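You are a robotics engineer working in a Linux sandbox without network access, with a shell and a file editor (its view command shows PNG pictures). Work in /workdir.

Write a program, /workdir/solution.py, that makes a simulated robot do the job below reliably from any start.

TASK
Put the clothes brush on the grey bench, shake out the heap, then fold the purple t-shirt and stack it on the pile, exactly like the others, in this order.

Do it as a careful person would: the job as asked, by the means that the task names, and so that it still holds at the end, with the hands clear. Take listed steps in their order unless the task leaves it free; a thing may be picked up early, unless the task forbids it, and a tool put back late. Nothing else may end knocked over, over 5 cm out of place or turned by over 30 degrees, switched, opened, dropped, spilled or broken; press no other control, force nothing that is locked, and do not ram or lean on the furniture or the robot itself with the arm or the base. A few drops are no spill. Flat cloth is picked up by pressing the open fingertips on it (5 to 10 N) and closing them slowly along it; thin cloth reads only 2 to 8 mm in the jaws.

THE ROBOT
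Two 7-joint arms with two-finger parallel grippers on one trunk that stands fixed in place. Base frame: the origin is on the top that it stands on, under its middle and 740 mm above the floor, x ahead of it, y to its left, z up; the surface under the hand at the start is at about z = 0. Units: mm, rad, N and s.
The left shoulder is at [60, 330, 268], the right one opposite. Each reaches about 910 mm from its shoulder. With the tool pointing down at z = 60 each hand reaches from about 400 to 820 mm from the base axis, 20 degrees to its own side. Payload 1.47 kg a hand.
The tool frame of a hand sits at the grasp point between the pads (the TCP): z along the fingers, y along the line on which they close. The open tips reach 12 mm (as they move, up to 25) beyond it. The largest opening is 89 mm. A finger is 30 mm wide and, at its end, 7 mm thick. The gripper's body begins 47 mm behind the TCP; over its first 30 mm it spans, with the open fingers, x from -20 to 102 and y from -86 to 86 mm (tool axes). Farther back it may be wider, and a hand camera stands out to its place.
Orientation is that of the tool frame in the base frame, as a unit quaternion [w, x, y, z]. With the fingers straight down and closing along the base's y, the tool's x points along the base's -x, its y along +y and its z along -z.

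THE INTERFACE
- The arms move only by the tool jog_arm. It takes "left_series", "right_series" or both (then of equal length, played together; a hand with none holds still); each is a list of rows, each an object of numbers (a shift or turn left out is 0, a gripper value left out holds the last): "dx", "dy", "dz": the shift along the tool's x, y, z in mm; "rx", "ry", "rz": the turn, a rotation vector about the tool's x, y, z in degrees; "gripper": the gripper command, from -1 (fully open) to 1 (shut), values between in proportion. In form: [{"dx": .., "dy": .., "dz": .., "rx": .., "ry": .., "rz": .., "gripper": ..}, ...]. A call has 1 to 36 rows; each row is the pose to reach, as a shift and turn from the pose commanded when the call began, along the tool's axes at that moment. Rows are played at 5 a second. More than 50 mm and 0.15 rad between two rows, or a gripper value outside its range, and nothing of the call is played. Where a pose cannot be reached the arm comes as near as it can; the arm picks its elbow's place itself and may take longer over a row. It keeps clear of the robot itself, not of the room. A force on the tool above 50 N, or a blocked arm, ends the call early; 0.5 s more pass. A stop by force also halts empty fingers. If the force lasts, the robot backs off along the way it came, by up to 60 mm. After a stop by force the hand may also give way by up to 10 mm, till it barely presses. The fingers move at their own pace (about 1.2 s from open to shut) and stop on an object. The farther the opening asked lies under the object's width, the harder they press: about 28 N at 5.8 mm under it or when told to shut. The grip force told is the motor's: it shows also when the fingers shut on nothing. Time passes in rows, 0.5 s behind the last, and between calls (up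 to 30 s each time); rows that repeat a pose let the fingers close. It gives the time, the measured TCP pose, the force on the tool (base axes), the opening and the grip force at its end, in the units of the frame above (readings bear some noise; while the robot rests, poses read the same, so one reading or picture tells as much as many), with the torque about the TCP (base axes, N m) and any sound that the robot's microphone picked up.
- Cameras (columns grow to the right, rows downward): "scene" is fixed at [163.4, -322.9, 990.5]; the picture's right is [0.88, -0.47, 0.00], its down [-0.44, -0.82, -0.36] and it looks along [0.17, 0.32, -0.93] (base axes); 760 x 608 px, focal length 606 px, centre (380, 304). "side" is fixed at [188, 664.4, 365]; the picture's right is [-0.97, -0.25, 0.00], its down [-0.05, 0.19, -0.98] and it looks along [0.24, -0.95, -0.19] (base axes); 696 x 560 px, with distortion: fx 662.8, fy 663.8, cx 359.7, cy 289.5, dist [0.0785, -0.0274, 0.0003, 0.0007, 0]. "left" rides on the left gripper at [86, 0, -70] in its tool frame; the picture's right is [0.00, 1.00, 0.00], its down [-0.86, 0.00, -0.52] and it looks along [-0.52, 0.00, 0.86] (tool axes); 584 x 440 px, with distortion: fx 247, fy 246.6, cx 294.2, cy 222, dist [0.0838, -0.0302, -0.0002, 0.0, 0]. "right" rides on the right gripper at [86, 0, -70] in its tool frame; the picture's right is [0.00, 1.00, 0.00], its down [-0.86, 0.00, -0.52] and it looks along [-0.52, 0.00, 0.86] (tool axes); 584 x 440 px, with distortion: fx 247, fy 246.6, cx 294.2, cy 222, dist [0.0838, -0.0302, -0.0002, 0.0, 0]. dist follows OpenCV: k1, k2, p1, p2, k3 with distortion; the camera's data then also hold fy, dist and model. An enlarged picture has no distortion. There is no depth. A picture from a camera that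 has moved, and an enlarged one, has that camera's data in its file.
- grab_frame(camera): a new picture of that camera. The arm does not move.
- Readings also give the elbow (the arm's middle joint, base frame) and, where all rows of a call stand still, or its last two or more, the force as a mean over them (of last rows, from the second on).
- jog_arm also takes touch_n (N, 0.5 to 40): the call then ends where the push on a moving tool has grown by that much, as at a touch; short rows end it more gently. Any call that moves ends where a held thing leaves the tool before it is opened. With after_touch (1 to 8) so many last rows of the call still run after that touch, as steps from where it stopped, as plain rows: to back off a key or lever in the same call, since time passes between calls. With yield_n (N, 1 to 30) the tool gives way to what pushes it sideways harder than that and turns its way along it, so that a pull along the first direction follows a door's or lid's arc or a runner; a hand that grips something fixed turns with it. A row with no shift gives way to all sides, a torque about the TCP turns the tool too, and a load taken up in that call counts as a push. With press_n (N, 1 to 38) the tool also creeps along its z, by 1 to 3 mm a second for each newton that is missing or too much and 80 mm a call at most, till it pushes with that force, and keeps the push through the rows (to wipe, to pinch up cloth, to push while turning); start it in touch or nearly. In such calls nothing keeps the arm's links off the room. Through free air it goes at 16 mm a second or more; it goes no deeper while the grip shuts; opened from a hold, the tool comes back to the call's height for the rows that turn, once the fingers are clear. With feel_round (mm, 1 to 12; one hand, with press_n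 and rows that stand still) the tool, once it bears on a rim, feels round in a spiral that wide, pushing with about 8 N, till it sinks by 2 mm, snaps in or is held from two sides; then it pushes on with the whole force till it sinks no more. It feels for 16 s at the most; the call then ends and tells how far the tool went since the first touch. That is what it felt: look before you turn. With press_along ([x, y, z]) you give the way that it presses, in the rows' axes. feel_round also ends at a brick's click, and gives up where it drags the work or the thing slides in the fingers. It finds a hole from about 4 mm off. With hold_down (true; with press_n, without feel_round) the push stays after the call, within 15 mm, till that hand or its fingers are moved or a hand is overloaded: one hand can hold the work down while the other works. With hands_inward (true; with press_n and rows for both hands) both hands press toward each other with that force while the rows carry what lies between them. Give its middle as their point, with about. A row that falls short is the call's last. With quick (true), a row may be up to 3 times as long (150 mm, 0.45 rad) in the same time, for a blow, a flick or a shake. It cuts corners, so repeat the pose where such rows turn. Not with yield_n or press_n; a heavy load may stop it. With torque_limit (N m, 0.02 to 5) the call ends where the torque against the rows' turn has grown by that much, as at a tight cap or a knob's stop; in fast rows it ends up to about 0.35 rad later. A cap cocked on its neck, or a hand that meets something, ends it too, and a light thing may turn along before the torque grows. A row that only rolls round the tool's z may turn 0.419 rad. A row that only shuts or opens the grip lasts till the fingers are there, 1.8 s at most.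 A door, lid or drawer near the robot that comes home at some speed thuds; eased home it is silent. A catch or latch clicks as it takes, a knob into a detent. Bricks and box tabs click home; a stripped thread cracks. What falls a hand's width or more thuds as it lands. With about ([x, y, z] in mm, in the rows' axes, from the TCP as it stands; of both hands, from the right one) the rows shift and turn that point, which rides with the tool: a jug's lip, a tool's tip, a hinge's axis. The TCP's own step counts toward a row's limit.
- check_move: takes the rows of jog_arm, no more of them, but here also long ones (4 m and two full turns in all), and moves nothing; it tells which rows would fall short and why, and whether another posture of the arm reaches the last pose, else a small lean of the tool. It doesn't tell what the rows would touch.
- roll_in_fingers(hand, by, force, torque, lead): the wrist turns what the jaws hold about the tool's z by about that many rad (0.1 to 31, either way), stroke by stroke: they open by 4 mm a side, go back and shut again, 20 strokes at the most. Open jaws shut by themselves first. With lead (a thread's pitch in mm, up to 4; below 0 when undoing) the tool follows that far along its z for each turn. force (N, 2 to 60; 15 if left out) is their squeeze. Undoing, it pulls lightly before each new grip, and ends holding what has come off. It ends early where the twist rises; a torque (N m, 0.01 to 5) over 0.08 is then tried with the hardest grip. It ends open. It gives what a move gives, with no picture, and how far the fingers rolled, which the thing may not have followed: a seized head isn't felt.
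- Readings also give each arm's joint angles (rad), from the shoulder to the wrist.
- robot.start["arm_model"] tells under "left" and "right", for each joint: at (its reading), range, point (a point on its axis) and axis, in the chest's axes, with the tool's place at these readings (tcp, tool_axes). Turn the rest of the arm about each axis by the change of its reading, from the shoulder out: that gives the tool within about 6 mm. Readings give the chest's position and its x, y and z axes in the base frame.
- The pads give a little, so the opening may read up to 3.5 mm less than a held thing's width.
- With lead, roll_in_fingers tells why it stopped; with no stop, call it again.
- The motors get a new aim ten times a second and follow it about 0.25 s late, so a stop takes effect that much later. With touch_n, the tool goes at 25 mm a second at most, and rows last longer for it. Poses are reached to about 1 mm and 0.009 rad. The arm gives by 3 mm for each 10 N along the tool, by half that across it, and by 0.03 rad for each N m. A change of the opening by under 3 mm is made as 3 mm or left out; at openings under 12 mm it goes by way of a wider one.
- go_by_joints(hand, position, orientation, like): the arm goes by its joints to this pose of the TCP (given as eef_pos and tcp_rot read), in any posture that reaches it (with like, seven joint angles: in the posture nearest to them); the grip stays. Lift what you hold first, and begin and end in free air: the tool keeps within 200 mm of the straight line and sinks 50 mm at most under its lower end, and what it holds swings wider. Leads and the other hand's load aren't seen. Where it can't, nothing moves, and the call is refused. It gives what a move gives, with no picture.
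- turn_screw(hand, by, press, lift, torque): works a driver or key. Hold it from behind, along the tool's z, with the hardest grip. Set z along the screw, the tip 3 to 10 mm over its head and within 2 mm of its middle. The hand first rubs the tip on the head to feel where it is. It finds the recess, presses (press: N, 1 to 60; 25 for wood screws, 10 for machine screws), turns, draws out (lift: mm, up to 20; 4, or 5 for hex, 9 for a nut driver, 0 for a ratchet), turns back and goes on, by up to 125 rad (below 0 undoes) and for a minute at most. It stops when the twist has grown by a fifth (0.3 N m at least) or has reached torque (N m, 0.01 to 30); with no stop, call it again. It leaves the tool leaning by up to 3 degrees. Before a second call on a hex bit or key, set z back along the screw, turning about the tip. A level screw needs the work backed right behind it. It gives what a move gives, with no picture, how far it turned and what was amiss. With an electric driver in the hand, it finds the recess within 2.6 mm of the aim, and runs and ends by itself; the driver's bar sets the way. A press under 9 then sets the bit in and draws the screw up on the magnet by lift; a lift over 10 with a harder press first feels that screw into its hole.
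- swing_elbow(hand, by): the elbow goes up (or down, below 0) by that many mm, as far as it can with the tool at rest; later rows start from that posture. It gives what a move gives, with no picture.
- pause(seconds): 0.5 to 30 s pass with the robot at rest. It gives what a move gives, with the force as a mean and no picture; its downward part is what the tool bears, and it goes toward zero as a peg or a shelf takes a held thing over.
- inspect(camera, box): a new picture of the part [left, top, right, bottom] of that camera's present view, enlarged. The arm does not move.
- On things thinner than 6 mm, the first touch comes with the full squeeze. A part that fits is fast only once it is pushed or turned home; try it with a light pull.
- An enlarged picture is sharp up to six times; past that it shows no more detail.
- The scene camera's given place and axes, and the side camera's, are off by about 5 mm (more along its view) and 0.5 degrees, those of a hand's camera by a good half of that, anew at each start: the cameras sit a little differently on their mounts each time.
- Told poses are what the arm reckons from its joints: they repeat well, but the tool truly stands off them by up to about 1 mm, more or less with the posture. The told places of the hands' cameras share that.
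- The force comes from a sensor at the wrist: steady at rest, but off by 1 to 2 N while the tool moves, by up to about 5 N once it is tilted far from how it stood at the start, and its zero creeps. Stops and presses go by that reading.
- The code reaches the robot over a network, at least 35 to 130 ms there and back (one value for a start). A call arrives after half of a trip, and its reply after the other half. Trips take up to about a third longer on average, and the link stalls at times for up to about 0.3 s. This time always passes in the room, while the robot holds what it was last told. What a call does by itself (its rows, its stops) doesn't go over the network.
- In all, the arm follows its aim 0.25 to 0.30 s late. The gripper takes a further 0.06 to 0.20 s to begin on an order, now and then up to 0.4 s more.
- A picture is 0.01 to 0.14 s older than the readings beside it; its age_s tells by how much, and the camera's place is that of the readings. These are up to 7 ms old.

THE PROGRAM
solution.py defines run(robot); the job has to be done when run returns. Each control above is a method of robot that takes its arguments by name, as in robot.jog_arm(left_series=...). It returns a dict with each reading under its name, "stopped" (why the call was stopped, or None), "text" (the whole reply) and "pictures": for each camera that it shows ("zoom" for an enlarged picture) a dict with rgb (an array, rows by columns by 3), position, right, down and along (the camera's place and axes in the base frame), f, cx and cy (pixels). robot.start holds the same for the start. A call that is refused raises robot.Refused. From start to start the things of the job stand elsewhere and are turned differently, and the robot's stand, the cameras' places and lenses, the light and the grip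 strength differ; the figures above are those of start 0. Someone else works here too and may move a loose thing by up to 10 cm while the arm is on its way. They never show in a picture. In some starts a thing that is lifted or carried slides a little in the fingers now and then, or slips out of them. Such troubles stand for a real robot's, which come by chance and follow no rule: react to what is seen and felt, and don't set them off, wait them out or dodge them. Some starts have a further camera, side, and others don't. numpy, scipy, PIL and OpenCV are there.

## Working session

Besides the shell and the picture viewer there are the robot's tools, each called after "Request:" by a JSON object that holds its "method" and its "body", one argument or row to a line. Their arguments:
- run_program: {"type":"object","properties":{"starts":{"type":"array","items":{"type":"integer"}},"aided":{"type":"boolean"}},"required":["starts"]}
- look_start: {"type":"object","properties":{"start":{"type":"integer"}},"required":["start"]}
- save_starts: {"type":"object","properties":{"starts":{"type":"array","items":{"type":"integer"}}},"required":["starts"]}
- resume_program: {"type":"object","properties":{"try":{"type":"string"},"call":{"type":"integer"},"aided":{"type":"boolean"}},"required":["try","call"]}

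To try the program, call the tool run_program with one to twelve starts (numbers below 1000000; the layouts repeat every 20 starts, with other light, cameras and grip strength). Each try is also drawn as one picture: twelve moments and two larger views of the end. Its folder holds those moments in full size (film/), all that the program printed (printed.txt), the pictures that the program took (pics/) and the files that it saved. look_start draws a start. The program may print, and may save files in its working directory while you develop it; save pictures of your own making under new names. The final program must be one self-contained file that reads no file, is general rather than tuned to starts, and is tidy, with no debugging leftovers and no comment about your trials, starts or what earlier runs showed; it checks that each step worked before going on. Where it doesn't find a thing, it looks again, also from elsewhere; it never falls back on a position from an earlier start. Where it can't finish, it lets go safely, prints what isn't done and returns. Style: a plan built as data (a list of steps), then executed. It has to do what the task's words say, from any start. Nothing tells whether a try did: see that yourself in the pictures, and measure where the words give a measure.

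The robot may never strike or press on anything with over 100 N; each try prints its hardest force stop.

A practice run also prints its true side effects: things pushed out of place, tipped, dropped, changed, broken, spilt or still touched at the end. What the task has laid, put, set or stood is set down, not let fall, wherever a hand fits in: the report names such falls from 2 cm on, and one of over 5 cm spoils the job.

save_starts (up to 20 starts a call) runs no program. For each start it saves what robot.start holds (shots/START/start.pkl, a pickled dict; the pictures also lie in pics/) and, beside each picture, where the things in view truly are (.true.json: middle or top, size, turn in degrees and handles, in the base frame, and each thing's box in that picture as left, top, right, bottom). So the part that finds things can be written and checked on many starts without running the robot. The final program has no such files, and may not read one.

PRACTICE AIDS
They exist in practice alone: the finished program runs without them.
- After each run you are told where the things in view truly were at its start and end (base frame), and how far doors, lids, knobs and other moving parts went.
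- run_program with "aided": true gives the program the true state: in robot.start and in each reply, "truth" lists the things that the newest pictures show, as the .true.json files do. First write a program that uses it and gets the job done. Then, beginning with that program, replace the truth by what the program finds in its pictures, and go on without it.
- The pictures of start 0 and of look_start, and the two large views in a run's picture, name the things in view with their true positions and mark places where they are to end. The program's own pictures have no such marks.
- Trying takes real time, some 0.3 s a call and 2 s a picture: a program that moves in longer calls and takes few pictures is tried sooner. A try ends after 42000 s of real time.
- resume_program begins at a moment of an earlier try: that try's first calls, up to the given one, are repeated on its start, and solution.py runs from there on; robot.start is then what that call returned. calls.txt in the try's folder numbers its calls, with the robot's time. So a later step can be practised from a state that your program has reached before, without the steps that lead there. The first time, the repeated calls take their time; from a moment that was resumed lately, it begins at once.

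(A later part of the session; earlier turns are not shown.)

```bash
cd /workdir; sed -n 360,690p dev/p4.py
```

```text
                return self.lay_away(470)
            self.arms.move({"left": [{"place": end + [110, 20], "z": 40}, {"opening": 60}, {}, {"z": 200}]}, speed=70)
            self.pinch_edge(bearing(start - end) + np.array([-15, 0, 15]))
            by_corner = True
        raise Trouble("the shirt does not hang loose")

    def stretch(self, width, shakes=2):
        """Lift the shirt, draw the hands apart till it pulls, and shake it."""
        self.arms.carry([{"z": 100}, {"place": [HANG_X + 40, self.hem_y + 320], "z": 580, "angle": 90, "width": width}, {}], speed=80)
        if not self.arms.carry([{"width": 820}], speed=5, touch_n=3):
            raise Trouble("the shirt does not come taut")
        width = self.arms.bar()[5] - 6
        up, down = {"z": 580}, {"z": 490}
        self.arms.carry([{"width": width - 10}, *[down, down, up, up] * shakes, {"width": width}], speed=FAST)

    def lay_away(self, depth):
        """Lay the stretched shirt down so that the hands end at the wall."""
        y, width = sum(self.lane) / 2, self.arms.bar()[5]
        start, end = np.array([HANG_X, y]), np.array([self.room.back - 68, y])
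        slope_from = np.clip(depth - 15, end[0] - start[0], 520)
        self.lay(start, end, slope_from, 14, min(width, self.lane[1] - self.lane[0] - 50))
        self.note_hold(end, width, -1, slope_from - (end[0] - start[0]))

    def lay_toward(self):
        """Lay the stretched shirt down so that the hands end near the robot; what hung on the far side ends on top."""
        y, width = self.hem_y + 312, self.arms.bar()[5]
        start, end = np.array([self.room.back - 75, y]), np.array([np.clip(self.room.back - 455, 180, 265), y])
        self.arms.carry([{"place": [min(start[0], 420), y], "z": 530}, {"place": start + [27, 0], "z": 515}, {}])
        self.lay(start, end, length(end - start) - 10, 14)
        self.note_hold(end - [PLEAT, 0], width, 1)

    # ------------------------------------------------------------ spreading

    def see_fit(self):
        self.fit = Fit.best(self.see_shirt(), self.hold)
        self.face_up |= self.fit.face_up()

    def best_pair(self):
        """Of the landmarks in sight, the two that bring the shirt nearest to lying spread with its hem to the right."""
        ranks = {("shoulder", True): 0, ("sleeve", False): 2, ("shoulder", False): 2.5, ("sleeve", True): 3}
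        spots, options = self.fit.spots() if self.fit.score > 150 else {}, []
        pinches = {key: self.easiest("right" if key[0] == "hem" else "left", *spots[key][:2]) for key in spots}
        upper = [key for key in spots if key[0] != "hem" and pinches[key][0] < math.inf]
        for left, right in itertools.product(upper, spots.keys() & {("hem", 1), ("hem", -1)}):
            span = spots[left][0] - spots[right][0]
            crossed = span[1] < -40 or (span[0] > 0 and span @ direction(outward("left", spots[left][0]) + 90) < 50)
            if length(span) > 230 and not crossed and pinches[right][0] < math.inf:
                ends = np.array([np.multiply(LANDMARKS[name][0], [1, side]) for name, side in (left, right)])
                cost = ranks[left[0], left[1] == right[1]] + 2.5 * (length(ends - self.fit.held).max() < 110)
                cost += sum(spots[key][2] + pinches[key][0] / 80 for key in (left, right))
                options.append((cost, ends, {hand: (spots[key][0], pinches[key][1]) for key, hand in zip((left, right), HANDS)}))
        if options:
            return min(options, key=lambda option: option[0])[1:]
        if upper:
            key = min(upper, key=lambda key: (key[0] == "sleeve") + spots[key][2] + pinches[key][0] / 80)
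            self.corner = spots[key][0], pinches[key][1]
        raise Trouble("no corners of the shirt can be made out that would bring its hem to the right")

    def spread(self):
        """Take better and better pairs of corners, till the shirt lies flat along the bench."""
        for _ in range(5):
            self.see_fit()
            if self.fit.fold_ends() is not None:
                return
            ends, spots = self.best_pair()
            self.pinch(spots)
            self.stretch(length(ends[1] - ends[0]) - 80)
            if ends[0, 1] * ends[1, 1] > 0:
                self.lay_toward()
            else:
                self.lay_away(np.abs((PATTERN - ends[0]) @ direction(bearing(ends[1] - ends[0]) + 90)).max())
        raise Trouble("the shirt does not come to lie flat")

    # ------------------------------------------------------------ folding

    def pinch_line(self, ends):
        """Pinch a line along the bench: its shoulder end with the left hand, its hem end with the right."""
        axis = bearing(ends[1] - ends[0])
        self.pinch({hand: (end, self.easiest(hand, end, axis, 45)[1]) for hand, end in zip(HANDS, ends)})

    def fold_first_side(self):
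        """Lifted by its far fold line and laid toward the robot, the shirt turns over, with that side folded onto it."""
        for _ in range(4):
            ends, turns_over = self.fit.fold_ends(), self.hold.trail[0] > 0
            if ends is None:
                raise Trouble("the shirt does not lie spread")
            face_up = self.face_up != turns_over
            self.pinch_line(ends)
            self.stretch(length(ends[1] - ends[0]) - 10, shakes=0)
            self.lay_toward()
            self.face_up = face_up
            self.see_fit()
            if turns_over and not self.face_up and self.second_fold() is not None:
                return
        raise Trouble("the first side does not fold")

    def second_fold(self):
        """Where to pinch the sleeve and the hem, and where to bring them; None unless the first fold is straight and in its place."""
        ends, shirt = self.fit.fold_ends(), self.fit.shirt
        if ends is None:
            return None
        fold = shirt.edge[(shirt.normals[:, 0] < -0.8) & (shirt.edge[:, 1] < ends[0, 1]) & (shirt.edge[:, 1] > ends[1, 1])]
        if len(fold) < 40:
            return None
        line = np.polyfit(fold[:, 1], fold[:, 0], 1)
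        halves = ends[:, 0] - FOLD_ENDS[:, 1] - np.polyval(line, ends[:, 1])
        if np.abs(np.polyval(line, fold[:, 1]) - fold[:, 0]).max() > 20 or (np.abs(halves - PACKET[1] / 2) > [28, 40]).any():
            return None
        spots = {hand: self.side_grip(hand, anchor, points) for hand, anchor, points in zip(HANDS, FOLD_ENDS, (SLEEVE_GRIPS, HEM_GRIPS))}
        if not all(spots.values()):
            return None
        grips, across = np.array([place for place, _ in spots.values()]), direction(-math.degrees(math.atan(line[0])))
        beyond = (grips[:, 0] - np.polyval(line, grips[:, 1])) * across[0] - np.clip(2 * halves[0], PACKET[1] - 5, PACKET[1] + 6)
        return spots, beyond, across

    def side_grip(self, hand, anchor, points):
        """The place and heading of an early one of some points on the pattern's far side that lies well on the cloth."""
        side, options = [1, self.fit.free_side()], [(math.inf, 0, None)]
        for rank, place in enumerate(self.fit.locate(anchor * side, spread=170, share=0).place(points * side), 1):
            strain, heading = self.easiest(hand, place, 90)
            if value_at(self.fit.shirt.depth, place) > 18:
                options.append((strain + 10 * rank, rank, (place, heading)))
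        return min(options)[2]

    def fold_second_side(self):
        spots, beyond, across = self.second_fold()
        self.pinch(spots)
        paths = {}
        for (hand, (grip, _)), radius in zip(spots.items(), beyond):
            way = 2 * radius - PLEAT - 8
            paths[hand] = [{"place": grip - share * way * across, "z": 16 + rise * (0.6 * radius - 5)}
                           for share, rise in ((0.03, 0.2), (0.25, 0.8), (0.55, 1.0), (0.85, 0.6), (1.0, 0.05))]
            paths[hand] += [{}, {"opening": 36}, {}, {"z": 130}]
        self.arms.move(paths, speed=35)
        self.seen = self.see_shirt(z=8)
        self.strip = self.seen.folded(90)
        self.check_shape(self.seen, self.strip, (660, PACKET[1]), (45, 24), 18)

    def check_shape(self, shirt, box, size, tolerance, stray):
        if (np.abs(np.subtract(box.size, size)) > tolerance).any():
            raise Trouble(f"the folded shirt measures {box.size[0]:.0f} by {box.size[1]:.0f} mm")
        if np.abs(box.local(shirt.edge)[:, 1]).max() > box.size[1] / 2 + stray:
            raise Trouble("a part of the shirt sticks out")

    def end_spots(self, box, end, bite):
        """Where the inner fingers go at the two corners of an end; the left hand takes the far one."""
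        edge = box.local(self.seen.edge) * [end, 1]
        sides = edge[np.abs(edge[:, 0] - box.size[0] / 2 + 78) < 34, 1]
        spots = {}
        for hand, across in zip(HANDS, (sides.min() + SCOOP["inset"], sides.max() - SCOOP["inset"])):
            along = edge[np.abs(edge[:, 1] - across) < 10, 0].max()
            spots[hand] = box.at(end * (along - bite), across)
        return spots

    def see_collar(self, angle):
        """The middle of the strip at its collar's points, seen by the hands that hold up its hem; or None."""
        shirt = Shirt(View([self.picture("left")], 6.0, self.room, fingers_open=False))
        hands = self.arms.bar()[:2]
        edge, normals = turned(shirt.edge - hands, -angle), turned(shirt.normals, -angle)
        front = edge[(normals[:, 0] > 0.5) & (edge[:, 0] > 60) & (np.abs(edge[:, 1]) < 160)]
        if len(front) < 15:
            return None
        tip = np.sort(front[:, 0])[-2]
        sides = [edge[(side * normals[:, 1] > 0.85) & (side * edge[:, 1] > 80) & (np.abs(edge[:, 0] - tip + 85) < 35), 1] for side in (1, -1)]
        if min(map(len, sides)) < 3 or abs(np.median(sides[0]) - np.median(sides[1]) - self.strip.size[1]) > 40:
            return None
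        return hands + turned([tip, np.mean([np.median(side) for side in sides])], angle)

    def fold_hem_over(self):
        """The strip is drawn along till both hands will reach its collar; then its hem goes over in a low arc."""
        self.find_pile(self.pile.middle)
        strip, z = self.strip, SCOOP["arc"]
        for hand, place in self.end_spots(strip, -1, SCOOP["hem_bite"]).items():
            self.scoop({hand: place}, strip.angle, SCOOP["hem_bite"], SCOOP["hem_thick"], SCOOP["hem_slant"])
            self.arms.move({hand: [{"z": 22, "tilt": 0, "slant": -12}]}, speed=SLOW)
        start, collar = self.arms.bar()[:2], strip.at(strip.size[0] / 2)
        pull = max(collar[1] - COLLAR_Y, 50)
        turn = np.array([max(start[0], 325 + 0.1 * pull), start[1] + 50 - pull])
        angle = bearing(collar - turn)
        collar, along = collar - pull * direction(angle), direction(angle)
        self.arms.carry([{"z": 45, "speed": SLOW}, {"place": (3 * start + turn) / 4, "z": 90, "slant": -22},
                         {"place": turn, "z": z, "angle": angle - 90}])
        for before in (240, 190, 140):
            self.arms.carry([{"place": collar - before * along, "slant": 0}, {}])
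            if (seen := self.see_collar(angle)) is not None:
                break
        else:
            raise Trouble("the collar is not in sight")
        end = seen - (SCOOP["short"] + SCOOP["grip"]) * along
        self.arms.carry([{"place": end - 90 * along, "z": z - 35}, {"place": end - 30 * along, "z": 62, "speed": SLOW},
                         *self.smoothing_release(end, 28, angle)])
        self.packet = Box(seen - PACKET[0] / 2 * along, PACKET, angle)
        self.see_packet("left", self.packet.at(70))
        self.check_shape(self.seen, self.packet, (self.strip.size[0] / 2, PACKET[1]), (30, 24), 15)

    def see_packet(self, hand, above):
        heights = 12 + PILE_HEIGHT * np.clip(1.2 - self.pile.distance(MAP) / 80, 0, 1)
        self.seen = Shirt(View(self.look({self.work_with(hand): above}, z=370), heights, self.room))
        self.packet = self.seen.folded(self.packet.angle)

    def run_on_pile(self, width):
        """Where along the pile the hands start and end laying, as far as the right shoulder and the left arm allow."""
        pile = self.pile

        def roomy(along):
            tips = np.array([pile.at(along, side * width / 2) for side in (1, -1)])
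            return length(tips - SHOULDER["right"][:2]).min() > SCOOP["crowd"] and tips[:, 0].min() > 110

        def in_reach(along):
            pose = [*pile.at(along + 25, width / 2), PILE_HEIGHT + 50, pile.angle + 90, 0, 0, SCOOP["end_slant"]]
            return self.room.lean("left", pose)[1][0] >= 0
        return (next(filter(roomy, np.arange(SCOOP["touch"], 0, 2.0)), 0.0),
                next(filter(in_reach, np.arange(SCOOP["finish"], 0, -5.0)), 0.0))

    def stack(self):
        """Hung by its open end and laid down away from the robot, the packet turns face up."""
        self.find_pile(self.pile.middle)
        packet, pile = self.packet, self.pile
        self.scoop(self.end_spots(packet, 1, SCOOP["bite"]), packet.angle + 180, SCOOP["bite"], SCOOP["thick"], SCOOP["slant"])
        bar, back = self.arms.bar(), -direction(packet.angle)
        hang = self.strip.size[0] / 2 - SCOOP["held"]
        lifted = bar[:2] + 0.8 * hang * back + [0.9 * (150 - self.room.leeway("right")), 0]
        top, turn = PILE_HEIGHT + hang, pile.angle + 180 - packet.angle
        start, end = self.run_on_pile(bar[5])
        self.stacked = True
        turning_place, low = np.array([min(300, self.room.back - 380), lifted[1]]), PILE_HEIGHT + 28 + SCOOP["finish"] - end
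        self.arms.carry([{"z": 30, "slant": -12, "speed": SLOW}, {"place": bar[:2] + 60 * back, "z": 100, "slant": 0, "speed": SLOW},
                         {"place": lifted, "z": hang + 10},
                         {"place": (lifted + turning_place) / 2, "z": top - 10, "angle": bar[4] + turn / 2, "slant": 28},
                         {"place": turning_place, "z": PILE_HEIGHT + 350, "angle": bar[4] + turn, "slant": SCOOP["start_slant"]},
                         {"place": np.maximum(pile.at(start), [260, -1000])}, {"place": pile.at(start), "speed": SLOW}, {}, {}])
        self.arms.carry([{"z": top + 2, "speed": SLOW}, {"place": pile.at(start + 12), "z": top - 30, "speed": SLOW},
                         {"place": pile.at(start + 100 - SCOOP["sag"]), "z": top - 100, "slant": 25, "speed": 35},
                         {"place": pile.at(end - 35), "z": low + 27, "slant": SCOOP["end_slant"], "speed": 35},
                         *self.smoothing_release(pile.at(end), low, pile.angle)])

    def stroke(self, place, shift, force, turn=0.0):
        """Wipe the open fingertips over the shirt on the pile."""
        heading = heading_along("right", place, self.pile.angle)
        self.arms.move({"right": [{"place": place, "z": PILE_HEIGHT + 110, "heading": heading, **UPRIGHT, "opening": 80}]})
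        self.arms.move({"right": [{"z": PILE_HEIGHT + 18}]}, speed=STEADY)
        self.arms.move({"right": [*[{}] * 6, {"place": place + shift, "heading": heading + turn}, {}]}, speed=6, press_n=force)
        self.arms.move({"right": [{"z": PILE_HEIGHT + 110}]}, speed=STEADY)

    def draw(self, place, shift):
        """Pinch the top layers of the shirt on the pile, and draw them along."""
        heading = heading_along("right", place, self.pile.angle + 90)
        self.pinch({"right": (place, heading)}, top=PILE_HEIGHT + 14, opening=44)
        z = PILE_HEIGHT + 24
        self.arms.move({"right": [{"z": z}, {"place": place + shift}, {}, {"opening": 44}, {}, {"z": z + 90, "speed": STEADY}]}, speed=12)

    def edges_on_pile(self):
        """The near, far, right and left edges of the shirt, in the pile's axes."""
        self.packet = self.pile
        self.see_packet("right", self.pile.middle)
        low, high = np.percentile(self.pile.local(self.seen.edge), [1, 99], axis=0)
        return np.array([low[0], high[0], low[1], high[1]])

    def square_up(self):
        near, far, right, left = self.edges_on_pile()
        self.check_shape(self.seen, self.packet, PACKET, (30, 24), 15)
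        if area(self.seen.print) < 450:
            raise Trouble("the shirt does not lie face up")

    # ------------------------------------------------------------ ending

    def let_go(self):
        """Put down whatever is held, open the hands above it, and part them one at a time."""
        hands = [hand for hand in HANDS if self.arms.opening[hand] < 25]
        self.arms.holding.clear()
        if hands:
            stages = [([{"z": min(130, *(self.arms.pose(hand)[2] for hand in hands))}], {"speed": STEADY}),
                      ([{"z": 20}], {"speed": 5, "touch_n": 4}), ([{"opening": 60}, {}, {"z": 220}], {"speed": STEADY})]
            for path, options in stages:
                with contextlib.suppress(Trouble, self.robot.Refused):
                    self.arms.move(dict.fromkeys(hands, path), **options)
        for hand in ("left", "right", "left"):
            with contextlib.suppress(Trouble, self.robot.Refused):
                self.rest(hand)

    def clear_hands(self):
        self.rest(*HANDS)


@dataclass
class Step:
    name: str
    action: callable
    tries: int = 3
    back_to: str = None         # where to go on after a failure; by default this step is repeated


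PLAN = [
    Step("look over the bench", Job.survey),
    Step("put the brush on the bench", Job.put_brush_on_bench, tries=5),
    Step("make room", Job.park_tray, tries=4),
    Step("shake out the heap", Job.shake_out, tries=5),
    Step("spread the shirt", Job.spread, tries=6, back_to="shake out the heap"),
    Step("fold the first side", Job.fold_first_side, tries=4, back_to="spread the shirt"),
    Step("fold the second side", Job.fold_second_side, back_to="shake out the heap"),
    Step("fold the hem over", Job.fold_hem_over, back_to="shake out the heap"),
    Step("stack the shirt on the pile", Job.stack, back_to="shake out the heap"),
    Step("square the shirt up", Job.square_up, back_to="shake out the heap"),
    Step("put the tray back", Job.return_tray),
    Step("clear the hands", Job.clear_hands),
]


def run(robot):
    job = Job(robot)
    names = [step.name for step in PLAN]
    failures = dict.fromkeys(names, 0)
    index = 0
    while index < len(PLAN):
        step = PLAN[index]
        try:
            step.action(job)
            print(f"done: {step.name}")
            index += 1
        except (Trouble, robot.Refused) as trouble:
            print(f"could not {step.name}: {trouble}")
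            failures[step.name] += 1
            if job.room:
                job.let_go()
            if failures[step.name] >= step.tries:
                print("not done: " + ", ".join(names[index:]))
                return
            index = names.index(step.back_to or step.name)
```

```bash
cd /workdir; cat dev/dbg.py; cat dev/e9.py; cat dev/e7.py; cat sim/dry.sh; cat sim/par.sh; ls sim dev runs | head -150
```

```text
import time as _time, functools as _ft, traceback as _tb, builtins as _bi
DBG = dict(mock=None, limit=None, job=None, n=0, hours=2.4)
_run = run
class _Limit(BaseException): pass
def _fmt(v):
    if isinstance(v, np.ndarray): return str(v.round(1).tolist())
    if isinstance(v, (float, np.floating)): return f'{v:.1f}'
    if isinstance(v, dict): return '{' + ', '.join(f'{k}: {_fmt(x)}' for k, x in v.items()) + '}'
    if isinstance(v, (list, tuple)): return '(' + ', '.join(map(_fmt, v)) + ')'
    if isinstance(v, Box): return f'Box{_fmt((v.middle, v.size, v.angle))}'
    if isinstance(v, (str, int, bool, type(None), np.integer, np.bool_)): return str(v)
    return type(v).__name__
PLAN[8].tries = PLAN[9].tries = 1
def log(*a): _bi.print(f"{DBG['job'].arms.now['clock']:6.1f}", *map(_fmt, a), file=DBG['log'], flush=True)
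def _after(cls, name, fn):
    old = getattr(cls, name)
    @_ft.wraps(old)
    def new(self, *a, **k):
        r = old(self, *a, **k)
        try: fn(self, r, *a, **k)
        except Exception: log('dbg error', _tb.format_exc())
        return r
    setattr(cls, name, new)
def _image(shirt):
    v = shirt.view
    im = np.clip(np.exp(np.dstack([v.light + v.tint[..., 1], v.light, v.light + v.tint[..., 0]])) * 190 * v.seen[..., None], 0, 255).astype('u1')
    for c in to_cells(shirt.edge): im[c[1], c[0]] = (0, 255, 255)
    return im
def _save(im, tag):
    r = DBG['job'].room; a, b = to_cells([r.near + 60, r.left - 1120]), to_cells([r.back + 20, r.left + 40]); a = np.maximum(a, 0)
    im = np.ascontiguousarray(im[a[1]:b[1], a[0]:b[0]][::-1, ::-1]); DBG['n'] += 1
    cv2.putText(im, f"{DBG['n']} {DBG['job'].arms.now['clock']:.0f}s {tag}", (3, 14), 0, .45, (0, 255, 0)); cv2.imwrite(f"d{DBG['n']:02d}.png", im)
def _shirt(self, r, *a, **k):
    DBG['shirt'] = self; _save(_image(self), f'area {area(self.mask) / 1000:.0f} hid {self.hidden:.0f}')
def _fit(self, r, *a, **k):
    f = self.fit; im = _image(f.shirt)
    for part, c in ((f.main, (0, 255, 0)), (f.flap, (255, 200, 0))):
        for p in to_cells(part.place(SEAM)[f.flat(part) > 0]): im[p[1], p[0]] = c
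    cv2.polylines(im, [to_cells(f.hold.ends)], False, (0, 0, 255))
    for p in to_cells(f.shirt.printed()): im[p[1], p[0]] = (255, 255, 255)
    spots = f.spots()
    for s in spots.values(): cv2.circle(im, to_cells(s[0]).tolist(), 4, (0, 128, 255))
    DBG['n'] -= 1; _save(im, f'fit {f.score:.0f} up {f.face_up()} hid {f.shirt.hidden:.0f}')
    log('FIT', DBG['n'], f.score, 'held', f.held, 'up', f.face_up(), 'ends', f.fold_ends(), list(spots))
    if m := DBG['mock']:
        log('   true held', DBG.get('held'))
def _send(self, r, rows, options):
    n = self.now; DBG['calls'] = DBG.get('calls', 0) + 1
    log('  jog', len(rows), options, n['stopped'] or '', *[f"| {h[0]} {self.pose(h)[:5].round().astype(int).tolist()} gap {self.gap(h)} g{n[h + '_grip_force']} F{n[h + '_force']} e{np.round(n[h + '_elbow']).astype(int).tolist()} q{_fmt(np.array(n[h + '_joint angles'])[[0, 1, 2, 4, 6]])}" for h in rows[0]])
    if 'short' in n['text'] or ('press_n' not in options and not n['stopped'] and any(length(self.tcp(h)[0] - rows[-1][h][0]) > 5 for h in rows[-1])):
        log('   TEXT', [self.tcp(h)[0] - rows[-1][h][0] for h in rows[-1]], {k: v for k, v in n.items() if not k.startswith(('left_', 'right_', 'chest', 'pict', 'text', 'truth'))}, n['text'][:520].replace('\n', ' / '), *[n[h + '_joint angles'].__repr__() for h in HANDS])
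    if (m := DBG['mock']) and all(m.att.values()): DBG['held'] = np.array([m.c.U[m.att[h][0]].mean(0)[::-1] for h in HANDS])
    if DBG['limit'](): raise _Limit
_after(Shirt, '__init__', _shirt); _after(Job, 'see_fit', _fit); _after(Arms, 'send', _send)
def _trace(name):
    old = getattr(Job, name)
    @_ft.wraps(old)
    def new(self, *a, **k):
        log('>', name, a, k or '')
        r = old(self, *a, **k)
        if r is not None: log('<', name, r)
        return r
    setattr(Job, name, new)
for _n in 'find grasp free_place pinch scoop lay shake_and_trail stretch lay_toward lay_away best_pair second_fold check_shape note_hold carry_tray see_collar end_spots stroke draw edges_on_pile run_on_pile take_off_pile'.split():
    if hasattr(Job, _n): _trace(_n)
def _step(step):
    old = step.action
    def new(job):
        DBG['job'] = job; DBG['step'] = step.name; log('=====', step.name, f"real {(_time.time() - DBG['t0']) / 60:.0f} min")
        if DBG['mock']: DBG['mock'].tag = step.name
        if step.name == DBG.get('until'): raise _Limit
        try: return old(job)
        except Exception as e: log('!!!!!', step.name, repr(e)); raise
    step.action = new
for _s in PLAN: _step(_s)
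def _shot(job, tag):
    if DBG['mock']: return
    DBG['s'] = DBG.get('s', 0) + 1; ims = []
    for cam in ('scene', 'side'):
        if cam in job.robot.start['pictures']: ims.append(cv2.resize(job.robot.grab_frame(camera=cam)['pictures'][cam]['rgb'][..., ::-1], (700, 560)))
    im = np.hstack(ims); cv2.putText(im, f"s{DBG['s']} {job.arms.now['clock']:.0f}s {tag}", (3, 550), 0, .9, (0, 255, 0), 2); cv2.imwrite(f"s{DBG['s']:02d}.jpg", im); log('SHOT', DBG['s'], tag)
for _n in ('shake_and_trail', 'stretch', 'see_shirt', 'see_packet', 'scoop', 'see_collar'): _after(Job, _n, lambda self, r, *a, _n=_n, **k: _shot(self, _n))
_after(Arms, 'unwind', lambda self, r, hand, *a: log('UNWIND', hand, self.now[hand + '_joint angles']))
_carry = Arms.carry
def _carry2(self, path, **k):
    r = _carry(self, path, **k)
    if DBG.get('step', '').startswith('stack') and path[0].get('z') == 30:
        _shot(DBG['job'], 'hang')
        if not DBG['mock']: [DBG['job'].robot.grab_frame(camera=h) for h in HANDS]
    return r
Arms.carry = _carry2
_check = Job.check_shape
def _check2(self, shirt, box, size, tolerance, stray):
    try: _check(self, shirt, box, size, tolerance, stray)
    except Trouble as t:
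        log('LENIENT', str(t)); _check(self, shirt, box, size, (90, 90) if size[0] < 500 else (70, 45), 90 if size[0] < 500 else 60)
Job.check_shape = _check2
def _truth(self, r, *a, **k):
    for t in DBG.get('truth') or []:
        if 'purple' in t['name']:
            loc = lambda P: self.pile.local(np.array(P)[..., :2]).round() if self.stacked else np.array(P)[..., :2]
            log('TRUE', {k: (loc(v) if k in ('corners', 'own_corners', 'neck', 'centre') else v) for k, v in t.items() if k not in ('name', 'box')})
        if 'pink' in t['name'] and self.stacked: log('TRUE pink', self.pile.local(t['centre'][:2]), t['yaw'] + 90 - self.pile.angle)
_pic = Job.picture
def _pic2(self, hand):
    grab = self.robot.grab_frame
    class R:
        def grab_frame(_, **k): r = grab(**k); DBG['truth'] = r.get('truth'); return r
    robot, self.robot = self.robot, R()
    try: return _pic(self, hand)
    finally: self.robot = robot
Job.picture = _pic2
for _n in ('see_shirt', 'see_packet'): _after(Job, _n, _truth)
_VAR = {}
def run(robot):
    import os, re
    SCOOP.update(_VAR.get(int(re.findall(r'\d+', os.getcwd())[-1]) % 20, {}))
    DBG.update(log=open('log.txt', 'w'), n=0, t0=_time.time())
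    if not DBG['mock']: DBG['limit'] = lambda: _time.time() - DBG['t0'] > DBG['hours'] * 3600 or DBG['job'].arms.now['clock'] > DBG.get('clock', 1e9)
    try: _run(robot)
    except _Limit: print('limit')

def _op(job, op, E):
    near, far, right, left = E; pile = job.pile; mid = (right + left) / 2; u, v = direction(pile.angle), direction(pile.angle + 90)
    d = float(np.clip(2 * (362 - (far - near)), 24, 56)); log('OP', op, 'd', d)
    if op == 'shoulders':
        for side in (1, -1): job.draw(pile.at(far - 68, mid + side * 92), max(d - 18, 8) * u)
    if op == 'chest': job.draw(pile.at(far - 135, mid), max(d - 18, 8) * u)
    if op == 'light': job.stroke(pile.at(far - 130, mid), 30 * u, 2)
    if op == 'neck': job.stroke(pile.at(far - 45, mid), 25 * u, 3)
    if op == 'side': job.stroke(pile.at((near + far) / 2, mid), -np.sign(mid) * 16 * v, 8)
    if op == 'side15': job.stroke(pile.at((near + far) / 2, mid), -np.sign(mid) * 16 * v, 15)
    if op == 'back': job.stroke(pile.at(near + 80, mid), -16 * u, 8)
    if op == 'drawback': job.draw(pile.at(near + 60, mid), -12 * u)
    if op == 'turn': job.stroke(pile.at((near + far) / 2, mid), 0 * u, 10, turn=-math.copysign(6, job.packet.angle - pile.angle))
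def _square(job):
    E = job.edges_on_pile(); log('PACKET', job.packet)
    for op in SCOOP['ops'].split():
        if op == 'redo':
            DBG['clock'] = job.arms.now['clock'] + 150; job.take_off_pile(); job.see_shirt(); raise _Limit
        try: _op(job, op, E)
        except Trouble as t: log('!!!!! OP', op, repr(t)); job.let_go()
        E = job.edges_on_pile(); log('PACKET', job.packet)
PLAN[9].action = _square; _step(PLAN[9]); DBG['hours'] = 3.0
_A = dict(short=17., bite=42., thick=13., held=12., touch=-215., finish=98.)
_B = dict(short=62., bite=62., thick=9., force=6., held=36., touch=-198., finish=108.)
_C = dict(_B, thick=7.)
_D = dict(_B, short=50., bite=54., thick=8., held=30., finish=112.)
_VAR = {0: dict(_A, ops='shoulders side back turn'), 2: dict(_B, ops='light side back chest redo'), 3: dict(_C, ops='neck back side15 shoulders'), 4: dict(_B, ops='chest side turn drawback'),
        7: dict(_A, ops='chest back drawback side'), 9: dict(_D, ops='light side back shoulders'), 12: dict(_B, ops='shoulders side15 back'), 13: dict(_D, ops='neck back side turn redo'),
        15: dict(_B, ops='back drawback chest side'), 16: dict(_A, ops='light chest side back'), 17: dict(_C, ops='shoulders side back turn'), 19: dict(_D, ops='chest side back')}
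for _k in range(20): _VAR.setdefault(_k, dict(_B, ops='shoulders chest light neck side back drawback turn redo'))

import types
SCOOP.update(short=62., bite=62., thick=9., force=6., held=36., touch=-198., finish=108.)
_gap = Arms.gap
def _outline(box):
    line = np.array([box.at(*p) for p in ([box.size[0]/2 - 30, box.size[1]/2], [box.size[0]/2, 72], [box.size[0]/2, -72], [box.size[0]/2 - 30, -box.size[1]/2], [-box.size[0]/2, -box.size[1]/2], [-box.size[0]/2, box.size[1]/2])])
    return types.SimpleNamespace(edge=along_outline(line)[0], print=np.zeros((500, 2)) + 1)
def discard(job):
    job.pinch_edge(range(-180, 180, 15))
    job.arms.move({'left': [dict(place=[300, min(job.room.left, 500)], z=800, heading=0), dict(place=[60, max(min(job.room.left + 260, 960), 640)], z=700, heading=90), {}, dict(opening=89), {}, {}]})
    Arms.gap = lambda self, hand: max(_gap(self, hand), 3)
    job.rest(*HANDS)
    Job.see_shirt = lambda self, z=5, heaped=False: self.look({hand: np.array([self.room.back - 220, self.hem_y + 335]) + [0, SIDE[hand] * 190] for hand in HANDS}, heading=0) and _outline(self.strip)
    Job.check_shape = lambda *a: None
    x0 = np.clip(job.room.back - 455, 180, 265); log('x0', x0, 'hem_y', job.hem_y)
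    job.strip = Box(np.array([x0 - 12 + 142, job.hem_y + 337]), (675, 284), 90.0)
def first(job):
    job.see_shirt(); x = job.strip.middle[0] + 150
    job.pinch_line(np.array([[x, job.hem_y + 600], [x, job.hem_y + 25]]))
    job.arms.carry([{"z": 100}, {"place": [HANG_X + 40, job.hem_y + 320], "z": 580, "angle": 90, "width": 570}, {}], speed=80)
    job.lay_toward(); job.see_shirt()
def second(job):
    x = job.strip.middle[0]; spots = {h: job.side_spot(h, p) for h, p in zip(HANDS, (SLEEVE_GRIPS, HEM_GRIPS))}
    job.second_fold = lambda: (spots, np.array([s[0][0] for s in spots.values()]) - x - 142, np.array([1.0, 0]))
    Shirt.folded = None
    try: job.fold_second_side()
    except AttributeError: pass
def _side_spot(job, hand, points):
    P = [np.array([job.strip.middle[0] + o, job.hem_y + 652 - d]) for d, o in points]
    return min((job.easiest(hand, p, 90)[0] + 10 * k, k, (p, job.easiest(hand, p, 90)[1])) for k, p in enumerate(P))[2]
Job.side_spot = _side_spot
def hem(job):
    job.seen = _outline(job.strip)
    def collar(angle):
        [job.picture(h) for h in HANDS]; return job.arms.bar()[:2] + 240 * direction(angle)
    job.see_collar = collar
    def packet(hand, above):
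        job.look({job.work_with(hand): above}, z=370); job.seen = _outline(job.packet); job.seen.print = np.ones((500, 2))
    job.see_packet = packet
    job.fold_hem_over()
def stack(job):
    job.stack(); job.work_with('right'); u = direction(job.pile.angle); job.stroke(job.pile.at(135), 25 * u, 3); job.stroke(job.pile.at(-100), -16 * u, 3)
    for p in ((110, 92), (110, -92), (45, 0), (-120, 0)):
        try: job.draw(job.pile.at(*p), 25 * u)
        except Trouble as t: log('!!!!! draw', p, repr(t))
    job.pinch({'right': (job.pile.at(90, 90), 0)}, top=59); lane = np.array([370, min(job.hem_y + 360, 300)])
    job.arms.move({"right": [{"z": 340}, {"place": lane, "z": 300, "heading": 45}, {"z": 50}, {"opening": 60}, {}, {"z": 220}]}, speed=70)
def _soft(f):
    def g(job):
        try: f(job)
        except (Trouble, job.robot.Refused) as t: log('!!!!! DRY', f.__name__, repr(t)); job.let_go(); job.rest(*HANDS)
    return g
_new = [Step(f.__name__, _soft(f)) for f in (discard, first, second, hem, stack)]
for _s in _new: _step(_s)
PLAN[3:10] = _new
Arms.carry = _carry
_shot = lambda job, tag: None
#!/bin/bash
cd /workdir; EXTRA=/workdir/dev/e7.py sim/par.sh "lim=200" "$@" | sed 's/ \[.* t \([0-9]*\) pics [0-9]* swings \([0-9]*\) [0-9]*s/ t\1 u\2/' | sed "s/'[^']*discard': ([^)]*),\? \?//g" | cut -c1-420; grep -h '!!!' $(for s in "$@"; do echo /tmp/mk/$s/log.txt; done) | cut -c1-200
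#!/bin/bash
# par.sh "opts" starts...
cd /workdir; o=$1; shift; echo "$@" | tr ' ' '\n' | xargs -P2 -I{} sh -c "python3 sim/mock.py {} $o > /tmp/mk_{}.out 2>&1"; for s in "$@"; do cat /tmp/mk_$s.out; done
dev:
after.py
crop.py
dbg.py
dm.py
e1.py
e10.py
e2.py
e3.py
e4.py
e5.py
e6.py
e7.py
e8.py
e9.py
ed.py
geo.py
hit.py
ikfit.py
kin.py
lib0.py
load.py
mk.sh
mont.py
p1.py
p2.py
p3.py
p4.py
pinches.py
replay.py
story.py

runs:
002_start4
003_start0
004_start0
004_start10
004_start3
004_start7
005_start0
005_start3
005_start4
006_start0
006_start1
006_start10
006_start13
006_start14
006_start15
006_start17
006_start18
006_start2
006_start3
006_start6
006_start7
007_start0
007_start12
007_start19
007_start7
008_start10
008_start15
008_start4
008_start9
009_start1
009_start12
009_start13
009_start16
009_start17
009_start5
009_start7
009_start8
010_start0
010_start1
010_start13
010_start18
010_start19
010_start2
010_start3
010_start4
010_start6
010_start7
010_start8
010_start9
011_start0
011_start12
011_start15
011_start16
011_start19
011_start2
011_start3
011_start4
011_start7
011_start8
012_start1
012_start17
013_start20
013_start21
013_start22
013_start23
013_start24
013_start25
013_start26
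013_start27
013_start28
013_start30
013_start33
013_start38
014_start0
014_start1
014_start13
014_start17
014_start19
014_start2
015_start40
015_start42
015_start43
015_start44
015_start47
015_start49
015_start52
015_start53
015_start55
015_start56
015_start57
015_start59
016_start0
016_start1
016_start12
016_start14
016_start19
016_start20

sim:
cloth.py
dry.sh
film.py
film3.py
heap0_23.npy
heap10_23.npy
heap11_23.npy
heap12_23.npy
heap13_23.npy
heap14_23.npy
heap15_23.npy
heap16_23.npy
heap17_23.npy
heap18_23.npy
heap19_23.npy
heap1_23.npy
heap2_23.npy
heap3_23.npy
```

```bash
cd /workdir; for s in 52 57; do echo == $s; awk '/===== fold the hem/{p=1} p' runs/015_start$s/log.txt | grep -v "SHOT\|UNWIND" | grep -E "OP|PACKET|TRUE|edges_on|=====|press_n|end_spots|> scoop|see_collar|run_on" | cut -c1-330; done
```

```text
== 52
 364.3 ===== fold the hem over real 114 min
 374.8 > end_spots (Box([364.7, 71.5], (685.2, 286.5), 90.8), -1, 38.0) 
 374.8 < end_spots {left: [470.9, -222.1], right: [255.6, -237.7]}
 374.8 > scoop ({left: [470.9, -222.1]}, 90.8, 38.0, 7.0, 9.0) 
 385.3   jog 5 {press_n: 6.0}  | l [475, -253, 6, 1, 0] gap 58.4 g1.5 F[-1.6, -0.4, 5.2] e[210, 85, 348] q[1.0, 1.1, 0.0, -0.3, 1.2]
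 389.8 > scoop ({right: [255.6, -237.7]}, 90.8, 38.0, 7.0, 9.0) 
 395.6   jog 5 {press_n: 6.0}  | r [254, -266, 6, 1, 0] gap 59.2 g2.3 F[-2.0, -2.2, 8.8] e[15, -215, 539] q[-0.8, -0.5, 1.1, 0.8, -0.4]
 408.1 > see_collar (90.3) 
 408.1 < see_collar [348.3, 279.5]
 425.4 TRUE {centre: [371.0, 81.0], corners: [[224.0, 241.0], [229.0, -78.0], [510.0, -66.0], [486.0, 253.0]], top_z: 39.0, own_corners: [[402.0, 237.0], [277.0, 224.0], [424.0, 140.0], [499.0, 139.0]], lies_open: 0.3, neck: [364.0, 258.0]}
 425.4 ===== stack the shirt on the pile real 125 min
 431.7 > end_spots (Box([364.5, 98.9], (355.4, 298.2), 91.8), 1, 62.0) 
 431.7 < end_spots {left: [459.3, 204.2], right: [249.2, 192.7]}
 431.7 > scoop ({left: [459.3, 204.2], right: [249.2, 192.7]}, 271.8, 62.0, 9.0, 24.0) 
 449.4   jog 5 {press_n: 6.0}  | l [458, 243, -1, 1, 0] gap 82.4 g1.2 F[-0.6, 0.3, 3.8] e[175, 341, 542] q[-0.3, 0.2, 0.4, 0.0, 0.2] | r [247, 231, -2, 2, 0] gap 82.8 g1.6 F[-0.6, -0.3, 5.4] e[135, -105, 447] q[1.2, 0.7, 0.0, -0.1, 1.3]
 453.5 > run_on_pile (212.1) 
 453.5 < run_on_pile (-198.0, 108.0)
 479.9 ===== square the shirt up real 138 min
 479.9 > edges_on_pile () 
 493.7 TRUE {centre: [-10.0, -3.0], corners: [[-152.0, 131.0], [-149.0, -152.0], [168.0, -118.0], [149.0, 118.0]], top_z: 102.0, own_corners: [[151.0, 44.0], [144.0, -67.0], [-12.0, 23.0], [-5.0, 118.0]], lies_open: 0.2, neck: [114.0, 13.0]}
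 493.7 TRUE pink [2.9, 1.0] -1.0
 493.7 < edges_on_pile [-161.9, 166.9, -154.1, 130.0]
 493.7 PACKET Box([334.6, -587.1], (328.6, 284.0), 8.6)
 493.7 OP shoulders d 56.0
 505.4   jog 6 {press_n: 6}  | r [420, -489, 58, -83, 0] gap 3.6 g11.9 F[-0.3, -0.3, 5.9] e[109, -352, 561] q[-0.9, 0.0, 0.4, -0.0, 1.0]
 515.6   jog 6 {press_n: 6}  | r [445, -672, 57, -83, 0] gap 3.6 g28.4 F[1.2, 0.3, 5.6] e[156, -447, 524] q[-1.0, 0.4, 0.3, -0.1, 0.8]
 519.7 > edges_on_pile () 
 523.1 TRUE {centre: [8.0, -6.0], corners: [[-133.0, 130.0], [-129.0, -154.0], [175.0, -125.0], [168.0, 116.0]], top_z: 87.0, own_corners: [[164.0, 34.0], [157.0, -69.0], [0.0, 22.0], [-3.0, 120.0]], lies_open: 0.2, neck: [169.0, 8.0]}
 523.1 TRUE pink [2.9, 1.0] -1.0
 523.1 < edges_on_pile [-140.1, 195.8, -156.1, 131.8]
 523.1 PACKET Box([360.6, -583.2], (334.4, 289.0), 9.0)
 523.1 OP side15 d 52.2
 530.3   jog 10 {press_n: 15}  | r [361, -577, 43, 7, 1] gap 82.8 g5.5 F[-2.3, -4.5, 11.3] e[108, -369, 559] q[-0.6, 0.0, -0.1, -0.0, -0.8]
 532.5 > edges_on_pile () 
 535.4 TRUE {centre: [7.0, -4.0], corners: [[-137.0, 129.0], [-127.0, -153.0], [173.0, -124.0], [168.0, 116.0]], top_z: 84.0, own_corners: [[163.0, 34.0], [158.0, -68.0], [1.0, 25.0], [-3.0, 122.0]], lies_open: 0.2, neck: [168.0, 9.0]}
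 535.4 TRUE pink [3.9, 0.9] -1.0
 535.4 < edges_on_pile [-140.6, 193.6, -154.9, 131.4]
 535.4 PACKET Box([359.7, -582.5], (333.2, 286.7), 9.0)
 535.4 OP back d 55.5
 541.1   jog 10 {press_n: 8}  | r [259, -601, 48, 7, 0] gap 80.8 g2.3 F[3.5, -0.4, 5.6] e[55, -348, 565] q[-0.6, -0.1, -0.3, -0.1, -1.0]
 542.5 > edges_on_pile () 
 545.5 TRUE {centre: [4.0, -3.0], corners: [[-146.0, 129.0], [-134.0, -154.0], [173.0, -124.0], [166.0, 117.0]], top_z: 79.0, own_corners: [[163.0, 34.0], [157.0, -68.0], [1.0, 25.0], [-3.0, 122.0]], lies_open: 0.3, neck: [168.0, 9.0]}
 545.5 TRUE pink [2.9, 1.0] -1.0
 545.5 < edges_on_pile [-148.1, 191.7, -154.7, 131.8]
 545.5 PACKET Box([354.1, -583.1], (337.8, 287.0), 9.1)
 545.5 ===== put the tray back real 150 min
 589.1 ===== clear the hands real 151 min
== 57
 477.2 ===== fold the hem over real 132 min
 487.7 > end_spots (Box([391.1, 198.6], (678.3, 299.5), 94.0), -1, 38.0) 
 487.7 < end_spots {left: [524.9, -95.3], right: [291.4, -104.0]}
 487.7 > scoop ({left: [524.9, -95.3]}, 94.0, 38.0, 7.0, 9.0) 
 496.8   jog 5 {press_n: 6.0}  | l [528, -126, 2, 4, 0] gap 58.5 g1.7 F[-1.5, -0.1, 5.2] e[251, 142, 398] q[0.8, 0.9, 0.0, -0.1, 0.9]
 501.2 > scoop ({right: [291.4, -104.0]}, 94.0, 38.0, 7.0, 9.0) 
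 508.0   jog 5 {press_n: 6.0}  | r [294, -132, 3, 4, 0] gap 58.8 g1.5 F[-1.1, -1.0, 7.2] e[56, -278, 561] q[-0.3, -0.1, 1.1, 0.6, 0.1]
 520.5 > see_collar (92.7) 
 520.5 < see_collar [381.2, 280.9]
 533.3 TRUE {centre: [406.0, 86.0], corners: [[246.0, 229.0], [259.0, -77.0], [552.0, -51.0], [515.0, 253.0]], top_z: 49.0, own_corners: [[463.0, 254.0], [324.0, 233.0], [464.0, 131.0], [487.0, 106.0]], lies_open: 0.3, neck: [402.0, 261.0]}
 533.3 ===== stack the shirt on the pile real 142 min
 540.5 > end_spots (Box([389.8, 99.6], (352.2, 302.9), 93.5), 1, 62.0) 
 540.5 < end_spots {left: [498.8, 197.1], right: [268.9, 185.4]}
 540.5 > scoop ({left: [498.8, 197.1], right: [268.9, 185.4]}, 273.5, 62.0, 7.0, 24.0) 
 548.4   jog 5 {press_n: 6.0}  | l [498, 237, -1, 3, 0] gap 82.4 g1.9 F[-0.7, 0.6, 4.1] e[202, 344, 529] q[-0.2, 0.3, 0.4, -0.1, 0.3] | r [266, 225, -2, 4, 0] gap 81.9 g1.5 F[-0.6, -0.1, 4.1] e[134, -108, 452] q[1.3, 0.7, -0.0, -0.0, 1.2]
 552.5 > run_on_pile (232.1) 
 552.5 < run_on_pile (-198.0, 108.0)
 583.3 ===== square the shirt up real 157 min
 583.3 > edges_on_pile () 
 591.1 TRUE {centre: [1.0, 14.0], corners: [[-152.0, -128.0], [153.0, -132.0], [181.0, 125.0], [-128.0, 151.0]], top_z: 99.0, own_corners: [[158.0, 76.0], [162.0, -57.0], [-6.0, 22.0], [-4.0, 105.0]], lies_open: 0.3, neck: [158.0, 20.0]}
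 591.1 TRUE pink [-0.3, -3.8] 0.0
 591.1 < edges_on_pile [-154.1, 185.0, -136.2, 159.2]
 591.1 PACKET Box([412.9, -392.2], (336.6, 291.7), -16.6)
 591.1 OP shoulders d 45.7
 599.4   jog 6 {press_n: 6}  | r [539, -327, 58, 76, 0] gap 7.5 g15.7 F[0.7, -0.9, 6.5] e[182, -327, 539] q[0.0, 0.2, -0.0, 0.0, -1.3]
 615.2   jog 6 {press_n: 6}  | r [497, -505, 56, 76, 0] gap 8.3 g4.3 F[-0.1, 0.7, 6.1] e[173, -363, 541] q[-0.2, 0.2, -0.2, 0.1, -1.8]
 619.6 > edges_on_pile () 
 622.7 TRUE {centre: [14.0, 16.0], corners: [[-139.0, -124.0], [158.0, -136.0], [196.0, 127.0], [-104.0, 162.0]], top_z: 89.0, own_corners: [[192.0, 77.0], [164.0, -59.0], [-0.0, 28.0], [10.0, 108.0]], lies_open: 0.3, neck: [176.0, 18.0]}
 622.7 TRUE pink [-0.3, -3.8] 0.0
 622.7 < edges_on_pile [-137.2, 194.0, -136.6, 165.8]
 622.7 PACKET Box([426.9, -393.3], (324.7, 299.9), -17.4)
 622.7 OP side d 56.0
 627.6   jog 10 {press_n: 8}  | r [426, -407, 44, -14, 0] gap 80.9 g2.6 F[0.6, 2.9, 4.4] e[108, -339, 562] q[-0.4, -0.0, 0.2, 0.0, 0.0]
 628.9 > edges_on_pile () 
 631.0 TRUE {centre: [14.0, 13.0], corners: [[-140.0, -124.0], [158.0, -136.0], [194.0, 126.0], [-106.0, 158.0]], top_z: 89.0, own_corners: [[190.0, 76.0], [164.0, -60.0], [2.0, 21.0], [8.0, 104.0]], lies_open: 0.3, neck: [176.0, 17.0]}
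 631.0 TRUE pink [-0.3, -3.8] 0.0
 631.0 < edges_on_pile [-136.6, 193.6, -136.9, 161.2]
 631.0 PACKET Box([427.2, -396.5], (323.7, 293.8), -17.1)
 631.0 OP back d 56.0
 636.6   jog 10 {press_n: 8}  | r [335, -370, 46, -14, 1] gap 80.9 g2.5 F[2.9, -1.8, 6.2] e[12, -305, 561] q[-0.3, -0.4, 0.2, 0.1, 0.0]
 637.8 > edges_on_pile () 
 640.7 TRUE {centre: [10.0, 13.0], corners: [[-144.0, -124.0], [158.0, -136.0], [193.0, 127.0], [-111.0, 158.0]], top_z: 89.0, own_corners: [[189.0, 75.0], [163.0, -59.0], [1.0, 26.0], [4.0, 103.0]], lies_open: 0.3, neck: [176.0, 17.0]}
 640.7 TRUE pink [-0.3, -3.8] 0.0
 640.7 < edges_on_pile [-140.9, 191.7, -136.2, 157.1]
 640.7 PACKET Box([423.2, -396.8], (327.6, 289.4), -17.0)
 640.7 OP turn d 56.0
 645.9   jog 8 {press_n: 10}  | r [427, -395, 45, -8, 1] gap 80.9 g2.4 F[-0.2, -0.2, 6.6] e[106, -337, 562] q[-0.3, -0.0, 0.1, 0.0, -0.0]
 647.9 > edges_on_pile () 
 650.0 TRUE {centre: [10.0, 13.0], corners: [[-144.0, -124.0], [158.0, -136.0], [193.0, 127.0], [-111.0, 158.0]], top_z: 88.0, own_corners: [[189.0, 75.0], [164.0, -59.0], [2.0, 28.0], [5.0, 104.0]], lies_open: 0.3, neck: [176.0, 17.0]}
 650.0 TRUE pink [-0.3, -3.8] 0.0
 650.0 < edges_on_pile [-140.6, 192.9, -136.9, 158.0]
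 650.0 PACKET Box([424.3, -397.0], (327.6, 290.6), -17.0)
 650.0 ===== put the tray back real 171 min
 699.8 ===== clear the hands real 171 min
```

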